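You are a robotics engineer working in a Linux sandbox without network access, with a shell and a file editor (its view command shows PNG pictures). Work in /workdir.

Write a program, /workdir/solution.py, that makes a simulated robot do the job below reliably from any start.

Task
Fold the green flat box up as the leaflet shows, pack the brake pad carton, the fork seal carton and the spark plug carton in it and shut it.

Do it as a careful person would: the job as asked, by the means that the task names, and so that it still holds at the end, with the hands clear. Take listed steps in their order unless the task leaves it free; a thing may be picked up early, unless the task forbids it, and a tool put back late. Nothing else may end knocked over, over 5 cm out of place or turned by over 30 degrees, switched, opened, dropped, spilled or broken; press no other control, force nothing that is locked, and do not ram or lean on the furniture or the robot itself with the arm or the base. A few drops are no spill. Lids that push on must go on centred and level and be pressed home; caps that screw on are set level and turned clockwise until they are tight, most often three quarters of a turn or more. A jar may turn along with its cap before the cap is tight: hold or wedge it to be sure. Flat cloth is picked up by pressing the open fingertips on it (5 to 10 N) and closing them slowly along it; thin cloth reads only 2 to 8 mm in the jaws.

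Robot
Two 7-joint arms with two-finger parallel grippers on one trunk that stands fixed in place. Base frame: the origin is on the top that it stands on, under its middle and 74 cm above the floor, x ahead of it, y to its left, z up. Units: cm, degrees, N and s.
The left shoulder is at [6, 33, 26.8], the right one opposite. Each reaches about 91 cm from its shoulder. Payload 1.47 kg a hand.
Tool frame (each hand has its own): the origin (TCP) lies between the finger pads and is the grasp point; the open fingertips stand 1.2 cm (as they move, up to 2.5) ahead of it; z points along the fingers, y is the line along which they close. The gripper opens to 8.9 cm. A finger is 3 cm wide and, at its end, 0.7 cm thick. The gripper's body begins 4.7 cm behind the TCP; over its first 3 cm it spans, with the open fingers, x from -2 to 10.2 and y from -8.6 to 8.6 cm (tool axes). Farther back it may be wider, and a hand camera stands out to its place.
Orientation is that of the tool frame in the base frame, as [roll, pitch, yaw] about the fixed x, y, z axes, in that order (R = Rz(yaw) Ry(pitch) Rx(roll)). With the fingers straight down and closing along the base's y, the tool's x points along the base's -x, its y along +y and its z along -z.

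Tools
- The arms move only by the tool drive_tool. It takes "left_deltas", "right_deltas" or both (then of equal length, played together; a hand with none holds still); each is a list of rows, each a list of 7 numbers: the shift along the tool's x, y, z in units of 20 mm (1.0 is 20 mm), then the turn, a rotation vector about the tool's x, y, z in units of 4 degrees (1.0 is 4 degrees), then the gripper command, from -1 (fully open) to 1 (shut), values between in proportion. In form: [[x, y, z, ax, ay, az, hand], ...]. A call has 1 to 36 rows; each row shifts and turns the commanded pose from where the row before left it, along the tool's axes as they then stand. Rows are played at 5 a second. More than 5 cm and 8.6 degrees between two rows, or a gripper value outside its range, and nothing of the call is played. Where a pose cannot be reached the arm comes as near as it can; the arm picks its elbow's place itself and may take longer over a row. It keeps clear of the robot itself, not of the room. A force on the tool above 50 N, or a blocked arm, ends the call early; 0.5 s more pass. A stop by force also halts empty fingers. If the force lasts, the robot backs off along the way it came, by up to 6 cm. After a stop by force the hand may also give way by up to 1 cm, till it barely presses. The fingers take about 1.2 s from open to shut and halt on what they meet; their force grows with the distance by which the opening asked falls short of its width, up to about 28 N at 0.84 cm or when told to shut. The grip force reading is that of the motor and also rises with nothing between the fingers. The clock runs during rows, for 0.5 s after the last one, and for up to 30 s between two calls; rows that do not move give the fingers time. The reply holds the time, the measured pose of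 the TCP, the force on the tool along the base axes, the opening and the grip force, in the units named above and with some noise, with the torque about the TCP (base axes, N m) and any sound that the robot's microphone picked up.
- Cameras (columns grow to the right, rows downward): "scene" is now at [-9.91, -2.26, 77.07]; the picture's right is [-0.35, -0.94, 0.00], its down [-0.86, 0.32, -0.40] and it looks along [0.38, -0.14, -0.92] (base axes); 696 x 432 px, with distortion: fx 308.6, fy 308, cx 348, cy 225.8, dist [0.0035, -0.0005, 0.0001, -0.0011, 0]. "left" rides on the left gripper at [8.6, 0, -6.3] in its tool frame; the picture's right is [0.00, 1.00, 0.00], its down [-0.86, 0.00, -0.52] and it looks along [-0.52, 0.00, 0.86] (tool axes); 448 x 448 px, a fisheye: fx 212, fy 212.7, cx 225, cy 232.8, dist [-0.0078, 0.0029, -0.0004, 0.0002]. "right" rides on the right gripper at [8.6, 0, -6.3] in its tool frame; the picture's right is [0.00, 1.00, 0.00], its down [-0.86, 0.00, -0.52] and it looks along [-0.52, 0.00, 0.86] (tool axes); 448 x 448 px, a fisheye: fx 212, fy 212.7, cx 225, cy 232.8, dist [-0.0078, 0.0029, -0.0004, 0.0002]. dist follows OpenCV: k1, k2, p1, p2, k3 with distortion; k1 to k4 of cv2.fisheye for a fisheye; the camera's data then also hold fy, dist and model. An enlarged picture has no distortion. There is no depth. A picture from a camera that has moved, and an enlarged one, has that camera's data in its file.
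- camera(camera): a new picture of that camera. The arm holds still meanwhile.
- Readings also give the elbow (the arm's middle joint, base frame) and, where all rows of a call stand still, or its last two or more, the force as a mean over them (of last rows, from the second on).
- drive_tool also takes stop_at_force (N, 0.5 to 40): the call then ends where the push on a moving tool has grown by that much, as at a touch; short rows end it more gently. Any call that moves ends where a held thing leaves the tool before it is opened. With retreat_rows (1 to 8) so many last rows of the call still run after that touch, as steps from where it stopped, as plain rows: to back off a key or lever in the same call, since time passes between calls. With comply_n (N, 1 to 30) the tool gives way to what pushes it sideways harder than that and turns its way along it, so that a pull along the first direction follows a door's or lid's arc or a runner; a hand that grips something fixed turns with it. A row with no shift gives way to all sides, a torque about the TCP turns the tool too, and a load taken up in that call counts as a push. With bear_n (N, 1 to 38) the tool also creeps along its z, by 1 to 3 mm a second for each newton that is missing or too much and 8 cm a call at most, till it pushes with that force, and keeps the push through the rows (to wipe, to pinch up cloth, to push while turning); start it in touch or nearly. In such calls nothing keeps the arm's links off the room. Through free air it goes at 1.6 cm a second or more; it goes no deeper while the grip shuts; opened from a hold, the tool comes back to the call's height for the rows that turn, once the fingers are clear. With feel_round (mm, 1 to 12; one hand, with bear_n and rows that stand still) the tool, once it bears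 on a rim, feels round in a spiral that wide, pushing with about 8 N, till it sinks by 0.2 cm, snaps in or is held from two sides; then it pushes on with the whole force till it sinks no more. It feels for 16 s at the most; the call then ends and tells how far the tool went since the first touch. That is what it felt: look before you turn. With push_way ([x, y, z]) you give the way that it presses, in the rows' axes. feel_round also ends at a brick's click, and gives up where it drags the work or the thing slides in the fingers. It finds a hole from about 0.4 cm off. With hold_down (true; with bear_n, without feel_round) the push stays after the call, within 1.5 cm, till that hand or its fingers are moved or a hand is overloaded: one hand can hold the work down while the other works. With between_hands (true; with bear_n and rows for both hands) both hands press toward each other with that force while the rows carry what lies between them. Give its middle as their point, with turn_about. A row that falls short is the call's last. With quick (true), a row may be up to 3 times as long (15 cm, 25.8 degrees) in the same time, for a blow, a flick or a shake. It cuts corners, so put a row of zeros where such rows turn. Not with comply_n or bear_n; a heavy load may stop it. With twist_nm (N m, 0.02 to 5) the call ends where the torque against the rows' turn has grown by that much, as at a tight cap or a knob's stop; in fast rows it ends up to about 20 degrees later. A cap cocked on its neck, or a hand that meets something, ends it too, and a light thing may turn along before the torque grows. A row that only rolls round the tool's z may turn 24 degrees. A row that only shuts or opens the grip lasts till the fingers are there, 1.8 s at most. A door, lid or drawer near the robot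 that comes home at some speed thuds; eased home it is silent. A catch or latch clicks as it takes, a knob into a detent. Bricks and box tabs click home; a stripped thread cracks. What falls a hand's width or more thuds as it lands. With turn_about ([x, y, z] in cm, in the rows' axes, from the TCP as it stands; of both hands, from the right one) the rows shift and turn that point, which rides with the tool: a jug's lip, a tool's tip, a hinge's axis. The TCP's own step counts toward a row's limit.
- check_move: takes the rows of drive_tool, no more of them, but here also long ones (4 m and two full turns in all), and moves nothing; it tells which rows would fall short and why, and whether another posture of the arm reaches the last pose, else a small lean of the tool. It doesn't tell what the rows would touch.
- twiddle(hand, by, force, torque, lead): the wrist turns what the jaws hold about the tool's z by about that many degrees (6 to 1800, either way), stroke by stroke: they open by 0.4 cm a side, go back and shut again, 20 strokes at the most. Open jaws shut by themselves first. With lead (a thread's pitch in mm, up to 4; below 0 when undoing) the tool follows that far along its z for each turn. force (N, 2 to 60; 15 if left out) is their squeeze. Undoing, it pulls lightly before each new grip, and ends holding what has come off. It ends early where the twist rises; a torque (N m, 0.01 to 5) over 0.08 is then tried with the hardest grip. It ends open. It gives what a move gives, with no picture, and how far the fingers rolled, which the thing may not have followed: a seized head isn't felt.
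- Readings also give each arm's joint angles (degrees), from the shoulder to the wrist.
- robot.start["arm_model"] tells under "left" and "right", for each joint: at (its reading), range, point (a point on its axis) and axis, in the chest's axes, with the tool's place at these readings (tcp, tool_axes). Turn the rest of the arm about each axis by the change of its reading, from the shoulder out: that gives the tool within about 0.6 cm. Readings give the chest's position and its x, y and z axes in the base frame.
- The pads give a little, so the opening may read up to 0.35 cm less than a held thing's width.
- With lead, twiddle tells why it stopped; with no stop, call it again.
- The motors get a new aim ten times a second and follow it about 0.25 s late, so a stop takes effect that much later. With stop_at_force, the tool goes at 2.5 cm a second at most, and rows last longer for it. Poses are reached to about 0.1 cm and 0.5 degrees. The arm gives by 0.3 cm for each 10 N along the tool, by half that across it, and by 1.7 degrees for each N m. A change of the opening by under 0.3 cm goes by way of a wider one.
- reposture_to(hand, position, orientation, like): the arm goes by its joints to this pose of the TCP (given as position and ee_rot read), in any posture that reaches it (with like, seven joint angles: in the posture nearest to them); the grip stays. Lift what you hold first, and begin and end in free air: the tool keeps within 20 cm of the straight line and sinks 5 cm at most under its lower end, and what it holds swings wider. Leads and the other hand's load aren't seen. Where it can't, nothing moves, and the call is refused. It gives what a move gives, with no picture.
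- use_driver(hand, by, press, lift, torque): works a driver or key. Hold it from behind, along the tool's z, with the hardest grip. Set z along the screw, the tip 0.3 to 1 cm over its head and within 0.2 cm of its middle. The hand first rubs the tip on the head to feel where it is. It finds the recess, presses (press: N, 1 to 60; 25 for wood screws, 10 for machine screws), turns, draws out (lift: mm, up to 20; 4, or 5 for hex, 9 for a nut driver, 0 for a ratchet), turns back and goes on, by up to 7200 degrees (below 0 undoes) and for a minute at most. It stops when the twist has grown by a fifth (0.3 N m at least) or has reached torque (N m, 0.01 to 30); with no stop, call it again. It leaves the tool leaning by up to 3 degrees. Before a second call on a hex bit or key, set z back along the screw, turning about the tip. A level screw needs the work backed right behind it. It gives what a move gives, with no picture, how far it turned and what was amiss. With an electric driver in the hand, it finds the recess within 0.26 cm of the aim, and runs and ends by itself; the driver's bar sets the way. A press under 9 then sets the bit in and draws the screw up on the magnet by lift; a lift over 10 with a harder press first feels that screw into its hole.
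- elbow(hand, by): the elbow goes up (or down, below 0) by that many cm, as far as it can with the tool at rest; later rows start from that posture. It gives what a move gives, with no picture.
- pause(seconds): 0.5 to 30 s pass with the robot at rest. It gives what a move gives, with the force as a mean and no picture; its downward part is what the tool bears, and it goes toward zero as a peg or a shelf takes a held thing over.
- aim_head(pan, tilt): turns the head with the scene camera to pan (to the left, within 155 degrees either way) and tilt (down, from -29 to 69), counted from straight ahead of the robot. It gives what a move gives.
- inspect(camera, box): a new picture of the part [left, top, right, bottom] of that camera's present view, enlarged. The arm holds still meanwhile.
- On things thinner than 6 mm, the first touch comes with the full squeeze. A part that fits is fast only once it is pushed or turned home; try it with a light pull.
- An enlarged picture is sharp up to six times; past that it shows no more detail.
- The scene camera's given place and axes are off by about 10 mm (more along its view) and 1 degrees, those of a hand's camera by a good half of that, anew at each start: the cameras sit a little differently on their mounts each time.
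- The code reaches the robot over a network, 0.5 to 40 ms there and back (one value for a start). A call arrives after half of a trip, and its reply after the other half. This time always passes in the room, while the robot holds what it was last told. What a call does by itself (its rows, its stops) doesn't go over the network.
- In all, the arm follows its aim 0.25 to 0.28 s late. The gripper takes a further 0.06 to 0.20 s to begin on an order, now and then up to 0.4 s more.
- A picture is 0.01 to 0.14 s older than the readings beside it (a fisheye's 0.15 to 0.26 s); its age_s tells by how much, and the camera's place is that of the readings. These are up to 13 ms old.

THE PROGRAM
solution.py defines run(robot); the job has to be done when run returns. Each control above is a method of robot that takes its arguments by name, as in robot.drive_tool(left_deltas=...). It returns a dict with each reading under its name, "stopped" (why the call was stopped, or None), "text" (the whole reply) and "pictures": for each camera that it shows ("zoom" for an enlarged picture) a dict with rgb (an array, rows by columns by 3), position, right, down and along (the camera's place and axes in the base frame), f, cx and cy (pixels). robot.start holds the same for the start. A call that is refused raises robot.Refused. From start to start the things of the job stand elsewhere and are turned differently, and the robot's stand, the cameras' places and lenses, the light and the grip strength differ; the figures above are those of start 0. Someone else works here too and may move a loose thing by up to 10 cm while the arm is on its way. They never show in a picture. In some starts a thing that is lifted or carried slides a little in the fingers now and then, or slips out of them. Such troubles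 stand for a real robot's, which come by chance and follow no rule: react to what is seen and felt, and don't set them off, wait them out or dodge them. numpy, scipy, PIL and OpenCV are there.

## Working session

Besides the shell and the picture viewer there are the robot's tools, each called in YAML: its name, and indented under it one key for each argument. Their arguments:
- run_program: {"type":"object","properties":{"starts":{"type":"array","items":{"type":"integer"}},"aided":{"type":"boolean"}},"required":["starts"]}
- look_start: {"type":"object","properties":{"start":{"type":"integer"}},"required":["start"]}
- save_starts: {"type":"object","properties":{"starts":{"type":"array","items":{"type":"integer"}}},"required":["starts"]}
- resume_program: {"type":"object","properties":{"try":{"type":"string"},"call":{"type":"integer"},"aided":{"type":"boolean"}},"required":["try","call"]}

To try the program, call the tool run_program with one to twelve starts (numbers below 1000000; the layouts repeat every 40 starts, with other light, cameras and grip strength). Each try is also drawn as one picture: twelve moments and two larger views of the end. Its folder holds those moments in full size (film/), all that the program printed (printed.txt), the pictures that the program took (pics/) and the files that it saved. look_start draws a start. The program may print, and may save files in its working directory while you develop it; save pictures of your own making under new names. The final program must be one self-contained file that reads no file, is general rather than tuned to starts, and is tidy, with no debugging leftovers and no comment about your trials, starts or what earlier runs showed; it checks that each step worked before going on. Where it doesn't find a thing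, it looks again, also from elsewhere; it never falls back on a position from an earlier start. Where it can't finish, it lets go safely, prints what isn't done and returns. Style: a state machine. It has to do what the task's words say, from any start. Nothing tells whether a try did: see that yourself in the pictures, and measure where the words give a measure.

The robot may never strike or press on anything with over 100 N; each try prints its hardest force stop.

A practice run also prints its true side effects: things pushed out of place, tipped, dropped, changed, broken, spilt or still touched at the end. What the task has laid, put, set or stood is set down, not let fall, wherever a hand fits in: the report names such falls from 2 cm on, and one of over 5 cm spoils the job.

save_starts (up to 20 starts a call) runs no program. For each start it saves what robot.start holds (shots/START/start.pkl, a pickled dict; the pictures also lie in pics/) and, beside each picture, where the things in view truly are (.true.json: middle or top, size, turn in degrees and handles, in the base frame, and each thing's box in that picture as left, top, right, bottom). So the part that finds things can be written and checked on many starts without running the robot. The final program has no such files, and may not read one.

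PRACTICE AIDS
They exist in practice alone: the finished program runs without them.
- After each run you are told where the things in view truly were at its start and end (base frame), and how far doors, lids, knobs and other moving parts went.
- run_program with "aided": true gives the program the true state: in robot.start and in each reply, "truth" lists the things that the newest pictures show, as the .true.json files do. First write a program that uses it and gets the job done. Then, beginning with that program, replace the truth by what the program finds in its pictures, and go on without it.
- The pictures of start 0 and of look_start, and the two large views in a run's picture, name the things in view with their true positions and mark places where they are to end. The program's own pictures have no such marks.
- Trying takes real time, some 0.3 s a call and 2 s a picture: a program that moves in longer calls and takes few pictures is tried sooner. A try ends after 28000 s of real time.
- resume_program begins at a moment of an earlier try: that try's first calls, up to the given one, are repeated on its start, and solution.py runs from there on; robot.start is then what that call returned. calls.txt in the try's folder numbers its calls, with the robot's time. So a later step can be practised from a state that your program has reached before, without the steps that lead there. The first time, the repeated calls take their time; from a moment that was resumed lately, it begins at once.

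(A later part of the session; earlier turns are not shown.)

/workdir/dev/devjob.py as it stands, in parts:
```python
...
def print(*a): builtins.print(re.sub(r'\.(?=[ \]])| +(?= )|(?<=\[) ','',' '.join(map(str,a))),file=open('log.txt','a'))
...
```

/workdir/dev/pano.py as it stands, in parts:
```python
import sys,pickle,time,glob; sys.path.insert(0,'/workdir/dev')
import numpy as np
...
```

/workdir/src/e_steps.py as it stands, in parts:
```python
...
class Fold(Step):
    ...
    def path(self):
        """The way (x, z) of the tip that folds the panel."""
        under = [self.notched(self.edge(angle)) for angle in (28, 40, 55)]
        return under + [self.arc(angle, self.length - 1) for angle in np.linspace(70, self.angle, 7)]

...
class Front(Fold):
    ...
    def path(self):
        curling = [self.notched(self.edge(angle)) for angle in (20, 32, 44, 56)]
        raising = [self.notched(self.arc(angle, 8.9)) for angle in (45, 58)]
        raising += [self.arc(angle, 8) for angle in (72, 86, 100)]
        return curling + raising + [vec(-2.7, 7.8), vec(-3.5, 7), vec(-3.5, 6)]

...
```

```bash
cd /workdir; cat src/c_body.py
```

```text
# ---------------------------------------------------------------- moving the robot

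CLEAR = 9.      # fingertips travel this high, above the walls of the box


class Body:
    """The robot, with the poses that its hands were last told and the room that it moves in."""

    def __init__(self, robot):
        self.robot, self.reading, self.room, self.clicks = robot, dict(robot.start), None, 0
        self.level = 5.5        # how high the box stands
        self.shyness = 2.       # the arms pass each other with this much more room than other things
        self.arms = {hand: Arm(robot.start, hand) for hand in HANDS}
        self.aim = {hand: self.pose(hand) for hand in HANDS}
        self.width = {hand: self.opening(hand) if self.opening(hand) > 0.7 else 0. for hand in HANDS}

    def call(self, tool, **arguments):
        """Use one of the robot's controls, and keep what it reads and hears."""
        reply = getattr(self.robot, tool)(**arguments)
        self.reading.update(reply)
        self.clicks += str(reply.get('heard')).count('click')
        return reply

    def pose(self, hand):
        return (np.array(self.reading[hand + '_position'], float),
                Rotation.from_euler('xyz', self.reading[hand + '_ee_rot'], degrees=True).as_matrix())

    def force(self, hand):
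        return np.array(self.reading[hand + '_force'], float)

    def opening(self, hand):
        return self.reading[hand + '_gripper_width']

    def joints(self, hand):
        return np.array(self.reading[hand + '_joint angles'], float)

    def course(self, hand, poses, step):
        """Poses (position, rotation, opening) cut into rows' lengths; None leaves a part as it is."""
        course = [(*self.aim[hand], self.width[hand])]
        for pose in poses:
            position, rotation, width = course[-1]
            goal, facing, opening = (old if new is None else new for old, new in zip(course[-1], pose))
            twist = Rotation.from_matrix(rotation.T @ facing).as_rotvec(degrees=True)
            count = int(np.ceil(max(norm(goal - position) / step, norm(twist) / 6, abs(opening - width) / 1.5, 0.5)))
            jumps = max(1, int(abs(opening - width) / 0.32))    # the gripper cannot make smaller changes directly
            for share in np.arange(1, count + 1) / count:
                course.append((position + share * (goal - position),
                               rotation @ Rotation.from_rotvec(share * twist, degrees=True).as_matrix(),
                               width + np.ceil(share * jumps) / jumps * (opening - width)))
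        return course[1:]

    def rows(self, hand, course):
        """The rows of drive_tool for a course."""
        rows = []
        for goal, facing, width in course:
            position, rotation = self.aim[hand]
            twist = Rotation.from_matrix(rotation.T @ facing).as_rotvec(degrees=True)
            grip = np.clip(1 - 2 * width / OPEN, -1, 1)
            rows.append(np.r_[(goal - position) @ rotation / 2, twist / 4, grip].tolist())
            self.aim[hand], self.width[hand] = (goal, facing), width
        return rows

    def move(self, hand, poses, step=3., carrying=False, **options):
        """Drive a hand through poses.

        Card that slides off a finger counts as a lost load with the robot, so unless the hand is
        carrying something, both hands take up their course again after such a stop."""
        course, other = self.course(hand, poses, step), OTHER[hand]
        while course:
            reply = self.call('drive_tool', **{hand + '_deltas': self.rows(hand, course[:36])}, **options)
            if not reply['stopped']:
                course = course[36:]
                continue
            held = self.aim[other]
            self.aim = {each: self.pose(each) for each in HANDS}
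            row = re.search(r'row (\d+).*held thing left', reply['stopped'])
            if carrying or options or not row:
                raise Trouble(reply['stopped'])
            self.move(other, [(*held, None)])
            course = self.course(hand, course[min(int(row[1]), len(course) - 1):], 4)

    def shift(self, hand, by, step=3., **options):
        self.move(hand, [(self.aim[hand][0] + by, None, None)], step, **options)

    def touch(self, hand, by, force, step=0.25):
        """Shift a hand slowly, but only until it meets something; tells if it did."""
        try:
            self.shift(hand, by, step, stop_at_force=force)
        except Trouble:
            return True
        return False

    def lag(self, hand):
        """What has to be added to a position for the hand to get there."""
        return self.aim[hand][0] - self.pose(hand)[0]

    def press(self, hand, pushes, limits=2.):
        """Creep, within limits, until the hand pushes along each way with its force; tells if it does."""
        ways, forces = (np.array(part, float) for part in zip(*pushes))
        gone, stiffness = np.zeros(len(ways)), np.full(len(ways), 30.)
        now = -ways @ self.force(hand)
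        for _ in range(10):
            reached, free = np.abs(forces - now) < np.maximum(1.8, 0.15 * forces), np.abs(gone) <= limits
            if (reached | ~free).all():
                return reached.all()
            steps = free * np.clip((forces - now) / stiffness, -0.6, np.where(now > 3, 0.6, 0.3))
            self.shift(hand, steps @ ways, 0.35)
            gone, before, now = gone + steps, now, -ways @ self.force(hand)
            learnt = (before > 3) & (np.abs(steps) > 0.1)
            stiffness[learnt] = np.clip((now - before)[learnt] / steps[learnt], 15, 120)
        return False

    def rise(self, hand, more=0., **options):
        """Lift a hand straight up until its fingertips are clear of the box, or higher by so much."""
        short = self.level + more + 6 - self.aim[hand][0][2]
        if short > 0.5:
            self.shift(hand, short * UP, **options)

    def raised(self, hand, posture):
        """A posture with the hand lifted if that is needed to keep it above the box."""
        position, rotation = self.arms[hand].frames(posture)[:2]
        return self.arms[hand].solve(position + UP * max(0, self.level + 4 - position[2]), rotation, posture)[0]

    def balls(self, hand, postures):
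        return self.arms[hand].balls(postures, max(self.width[hand], self.opening(hand)))

    def refuges(self, hand):
        """Postures that are drawn back towards the arm's foot, in that part of the room where the arm is."""
        arm, now = self.arms[hand], self.joints(hand)
        postures = np.array([[[way, back, 0, elbow, 0, wrist, now[6]]
                              for back, elbow, wrist in ((-25, 95, 110), (-35, 125, 90), (-50, 155, 75))]
                             for way in np.arange(-60, 136, 15) * arm.sense * np.sign(arm.foot[1])])
        parts, count = ndimage.label(self.room.clearance(self.balls(hand, postures)) > 3)
        if not count:
            raise Trouble(f'the {hand} arm has no room to draw back')
        nearest = np.where(parts > 0, np.abs(postures[..., 0] - now[0]), np.inf).argmin()
        return postures[parts == parts.flat[nearest]]

    def aside(self, hand, others):
        """The refuges of an arm, first those that are near it and clear of these postures of the other arm."""
        refuges = self.refuges(hand)
        gap = gap_between(self.balls(hand, refuges)[:, None], self.balls(OTHER[hand], others)).min(1)
        return refuges[np.argsort(np.abs(refuges - self.joints(hand)).max(1) / 30 - np.minimum(gap, 12))]

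    def free(self, hand, postures, other):
        """The room that an arm and its load have in postures, with the other arm in its posture."""
        balls, load = self.balls(hand, postures), 5.5 * (self.opening(hand) > self.width[hand] + 1.5)
        return np.min([self.room.clearance(balls, self.level), balls[:, :2, 2].min(1) - self.level - 1.5,
                       self.room.distance(balls[:, :2].mean(1)) - load,
                       gap_between(balls, self.balls(OTHER[hand], other)) - self.shyness], 0)

    def route(self, hand, start, goal, other):
        """Postures that lead to the goal past the room and the other arm, or None."""
        arm, ends = self.arms[hand], np.array([start, goal])
        if gap_between(self.balls(hand, goal), self.balls(OTHER[hand], other)) < 1.2:
            return None
        position, rotation = arm.frames(ends)[:2]
        inward = (arm.foot - position) * [1, 1, 0]
        vias = [arm.solve(position + share * inward + UP * np.maximum(0, height - position[:, 2:]), rotation, ends)[0]
                for share in (0, 0.15, 0.35) for height in (self.level + 8, 28, 42)]
        vias += [np.c_[np.repeat(self.refuges(hand)[:, :6], 2, 0), np.tile(ends[:, 6], len(self.refuges(hand)))]]
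        vias = np.clip(np.concatenate(vias), arm.low + 3, arm.high - 3)
        nodes = np.r_[ends, vias[self.free(hand, vias, other) > 1.5]]
        need = np.minimum(self.free(hand, nodes, other) - 0.7, 1.5)
        spans = np.abs((nodes[:, None] - nodes) * [1, 1.5, 1, 1, 0.5, 0.5, 0.4])
        lengths, checked = spans.max(-1) + 0.2 * spans.sum(-1) + 20, set()
        for _ in range(400):
            before, way = dijkstra(lengths, indices=0, return_predecessors=True)[1], [1]
            if before[1] < 0:
                break
            while way[0]:
                way.insert(0, before[way[0]])
            edges = set(zip(way, way[1:])) - checked
            if not edges:
                return list(nodes[way[1:]])
            for a, b in edges:
                checked |= {(a, b), (b, a)}
                free = self.free(hand, np.linspace(nodes[a], nodes[b], int(lengths[a, b] / 4)), other)
                tight = (np.maximum(3.5 - free, 0) ** 2).sum()
                lengths[a, b] = lengths[b, a] = (lengths[a, b] + tight) * (free.min() >= min(need[a], need[b]))
        return None

    def itineraries(self, goals):
        """Orders in which the arms might go to their goals: at once, or with one or both stepping aside first."""
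        for order in itertools.permutations(goals.items()):
            yield order
        for both, rank, hand in itertools.product((False, True), (0, 2, 6), goals):
            other = OTHER[hand]
            way = np.linspace(self.joints(hand), goals[hand], 6)
            first = [(hand, self.aside(hand, self.joints(other)[None])[0])] * both
            yield (first + [(other, self.aside(other, way)[:rank + 1][-1])]
                   + [(each, goals[each]) for each in (hand, other) if each in goals])

    def swing(self, hand, goal, halvings=2):
        """Go straight to a posture by the joints, in halves where the robot refuses the whole."""
        start = self.joints(hand)
        if np.abs(goal - start).max() < 1:
            return
        position, rotation = self.arms[hand].frames(goal)[:2]
        try:
            reply = self.call('reposture_to', hand=hand, position=position.tolist(), like=goal.tolist(),
                              orientation=Rotation.from_matrix(rotation).as_euler('xyz', degrees=True).tolist())
        except self.robot.Refused as refusal:
            if not halvings:
                self.shyness = min(self.shyness + 1.5, 6.5)
                raise Trouble(f'the {hand} arm may not move: {refusal}')
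            self.swing(hand, (start + goal) / 2, halvings - 1)
            self.swing(hand, goal, halvings - 1)
            return
        self.aim[hand] = position, rotation
        if reply['stopped']:
            self.aim = {each: self.pose(each) for each in HANDS}
            raise Trouble(f"the {hand} arm was stopped on its way: {reply['stopped']}")

    def travel(self, goals):
        """Bring one arm or both to postures."""
        for hand in HANDS:
            self.rise(hand)
        for stops in self.itineraries(goals):
            at, legs = {hand: self.joints(hand) for hand in HANDS}, []
            for hand, goal in stops:
                route = self.route(hand, at[hand], goal, at[OTHER[hand]])
                if route is None:
                    break
                at[hand] = goal
                legs += [(hand, posture) for posture in route]
            else:
                for hand, posture in legs:
                    self.swing(hand, posture)
                return
        raise Trouble('the arms find no free way')

    def enter(self, hand, postures):
        """Bring an arm to the first of some postures, and the other one out of the way of them all."""
        other, goals = OTHER[hand], {hand: postures[0]}
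        if gap_between(self.balls(hand, postures), self.balls(other, self.joints(other))).min() < 6:
            goals[other] = self.aside(other, postures)[0]
        self.travel(goals)
```

```bash
cd /workdir; export OMP_NUM_THREADS=1; cat > dev/leafcheck.py <<'P'
"""leafcheck.py RUN: the leaflet in the program's first look ahead and in the film's last frame, laid over each other."""
import sys,glob,json,cv2,numpy as np
sys.path.insert(0,'/workdir/dev')
tiles=[]
for d in sorted(glob.glob(f'/workdir/runs/{sys.argv[1]}_*')):
    a=cv2.imread(d+'/pics/013_scene.png'); fs=sorted(glob.glob(d+'/film/*.png')); b=cv2.imread(fs[-1]); m=cv2.imread(fs[1])
    s=cv2.SIFT_create(contrastThreshold=0.01)
    up=lambda x:cv2.resize(x,None,fx=2,fy=2,interpolation=cv2.INTER_CUBIC)
    A,B,M=up(a),up(b),up(m)
    ka,da=s.detectAndCompute(cv2.cvtColor(A,6),None); kb,db=s.detectAndCompute(cv2.cvtColor(M,6),None)
    g=[x for x,y in cv2.BFMatcher().knnMatch(da,db,2) if x.distance<0.8*y.distance]
    H,inl=cv2.findHomography(np.float32([ka[x.queryIdx].pt for x in g]),np.float32([kb[x.trainIdx].pt for x in g]),cv2.RANSAC,3)
    W=cv2.warpPerspective(A,H,B.shape[1::-1])
    row=np.hstack([cv2.resize(x,(480,300),interpolation=cv2.INTER_AREA) for x in (W,B)])
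    cv2.putText(row,d[-4:],(5,20),0,0.7,(0,255,255),2); tiles.append(row)
    cv2.imwrite(f'/tmp/lc_{d[-4:]}_a.png',W); cv2.imwrite(f'/tmp/lc_{d[-4:]}_b.png',B)
    print(d[-4:],inl.sum(),np.round(H[:2].ravel(),2))
for t in tiles:
    for x in range(0,960,40): t[::4,x]=(0,0,255)
    for y in range(0,300,40): t[y,::4]=(0,0,255)
if len(tiles)%2: tiles.append(tiles[0]*0)
cv2.imwrite('/workdir/view/leafcheck.png',np.vstack([np.hstack(tiles[i:i+2]) for i in range(0,len(tiles),2)]))
P
python dev/leafcheck.py 078
```

```text
4000 184 [ 0.92 -0.    0.26 -0.    0.92  2.63]
4001 383 [ 0.92  0.    0.57 -0.    0.92  3.02]
4004 149 [ 0.92 -0.    1.11  0.    0.92  1.47]
4009 138 [ 0.92  0.   -0.15  0.    0.92  1.77]
4011 91 [ 0.91 -0.    3.12 -0.    0.91  2.97]
4019 254 [ 0.92  0.   -0.01 -0.    0.92  1.99]
4020 159 [ 0.93  0.   -4.07  0.    0.93  1.09]
4023 265 [ 0.92  0.   -2.29  0.    0.92  0.43]
4025 245 [ 0.93  0.   -3.94  0.    0.92  0.1 ]
4029 150 [ 0.92  0.   -2.7   0.    0.92 -0.03]
```

View /workdir/view/leafcheck.png

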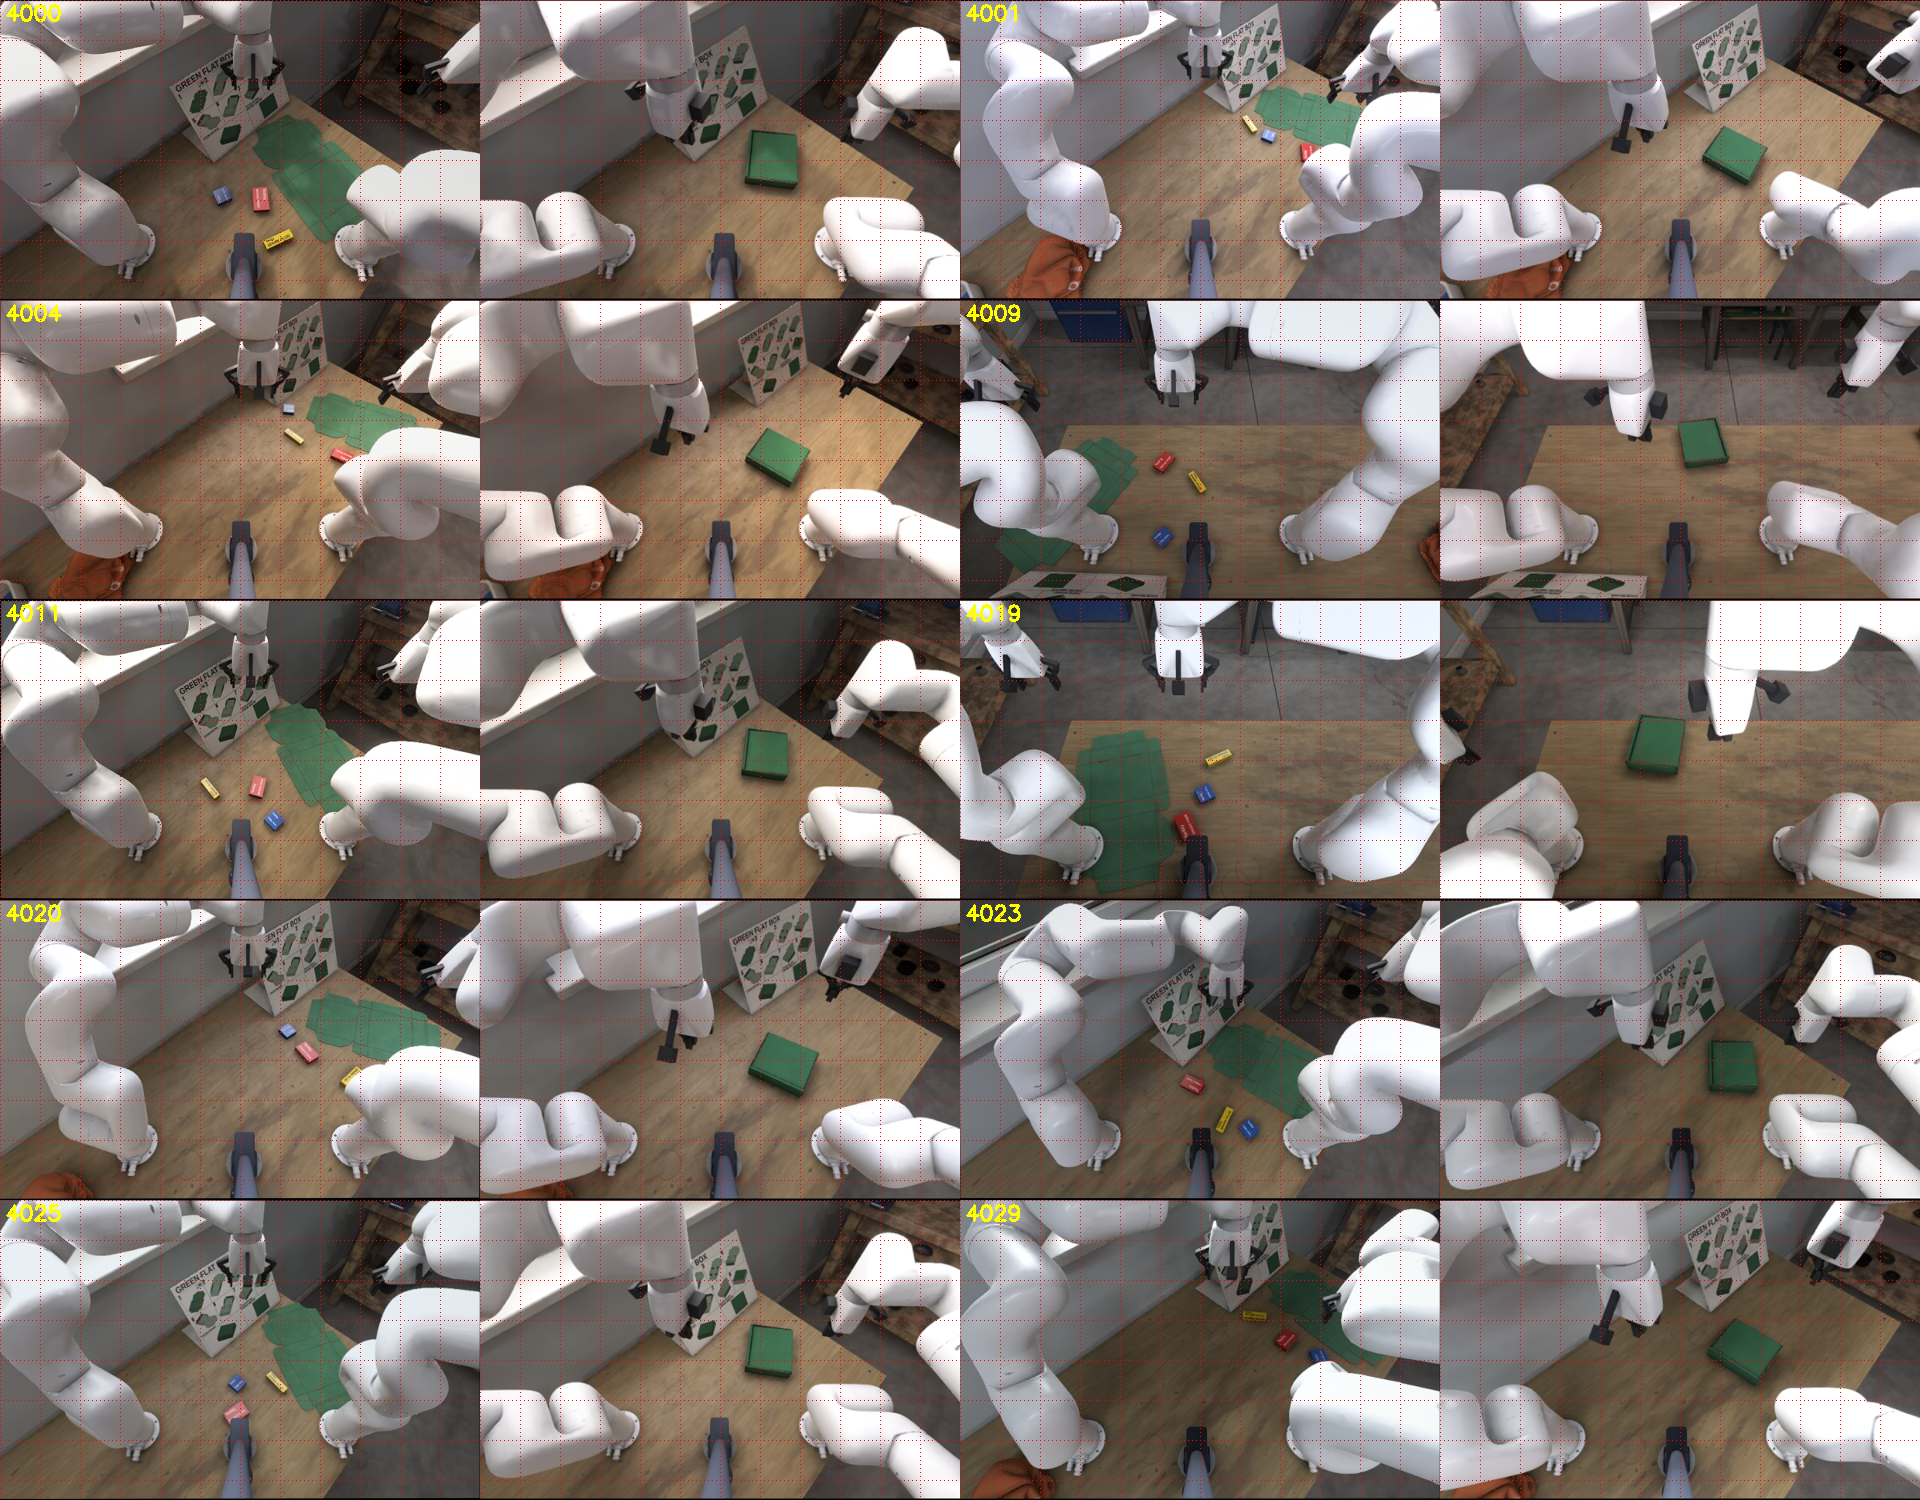

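```bash
cd /workdir; export OMP_NUM_THREADS=1; cat > dev/inbox.py <<'P'
"""inbox.py RUN: the last hand picture of each try that shows all three carton colours."""
import sys,glob,cv2,numpy as np
tiles=[]
for d in sorted(glob.glob(f'/workdir/runs/{sys.argv[1]}_*')):
    fs=sorted(glob.glob(d+'/pics/*t.png'),key=lambda f:int(f.split('/')[-1].split('_')[0]))[-8:]
    best=None
    for i,f in enumerate(fs):
        im=cv2.imread(f); h=cv2.cvtColor(im,cv2.COLOR_BGR2HSV)[:340]; H,S,V=h[...,0],h[...,1],h[...,2]
        n=[((S>90)&(V>50)&m).sum() for m in ((H<5)|(H>172),(H>100)&(H<125),(H>20)&(H<33))]
        sc=min(n)*(1+0.1*i)
        if best is None or sc>best[0]: best=sc,im,f
    im=best[1][10:350,54:394].copy(); cv2.putText(im,d[-4:]+' '+best[2].split('/')[-1][:-4],(5,330),0,0.6,(0,255,255),2); tiles.append(im)
while len(tiles)%5: tiles.append(tiles[0]*0)
cv2.imwrite('/workdir/view/inbox.png',np.vstack([np.hstack(tiles[i:i+5]) for i in range(0,len(tiles),5)]))
P
python dev/inbox.py 078
```

```text
(no output)
```

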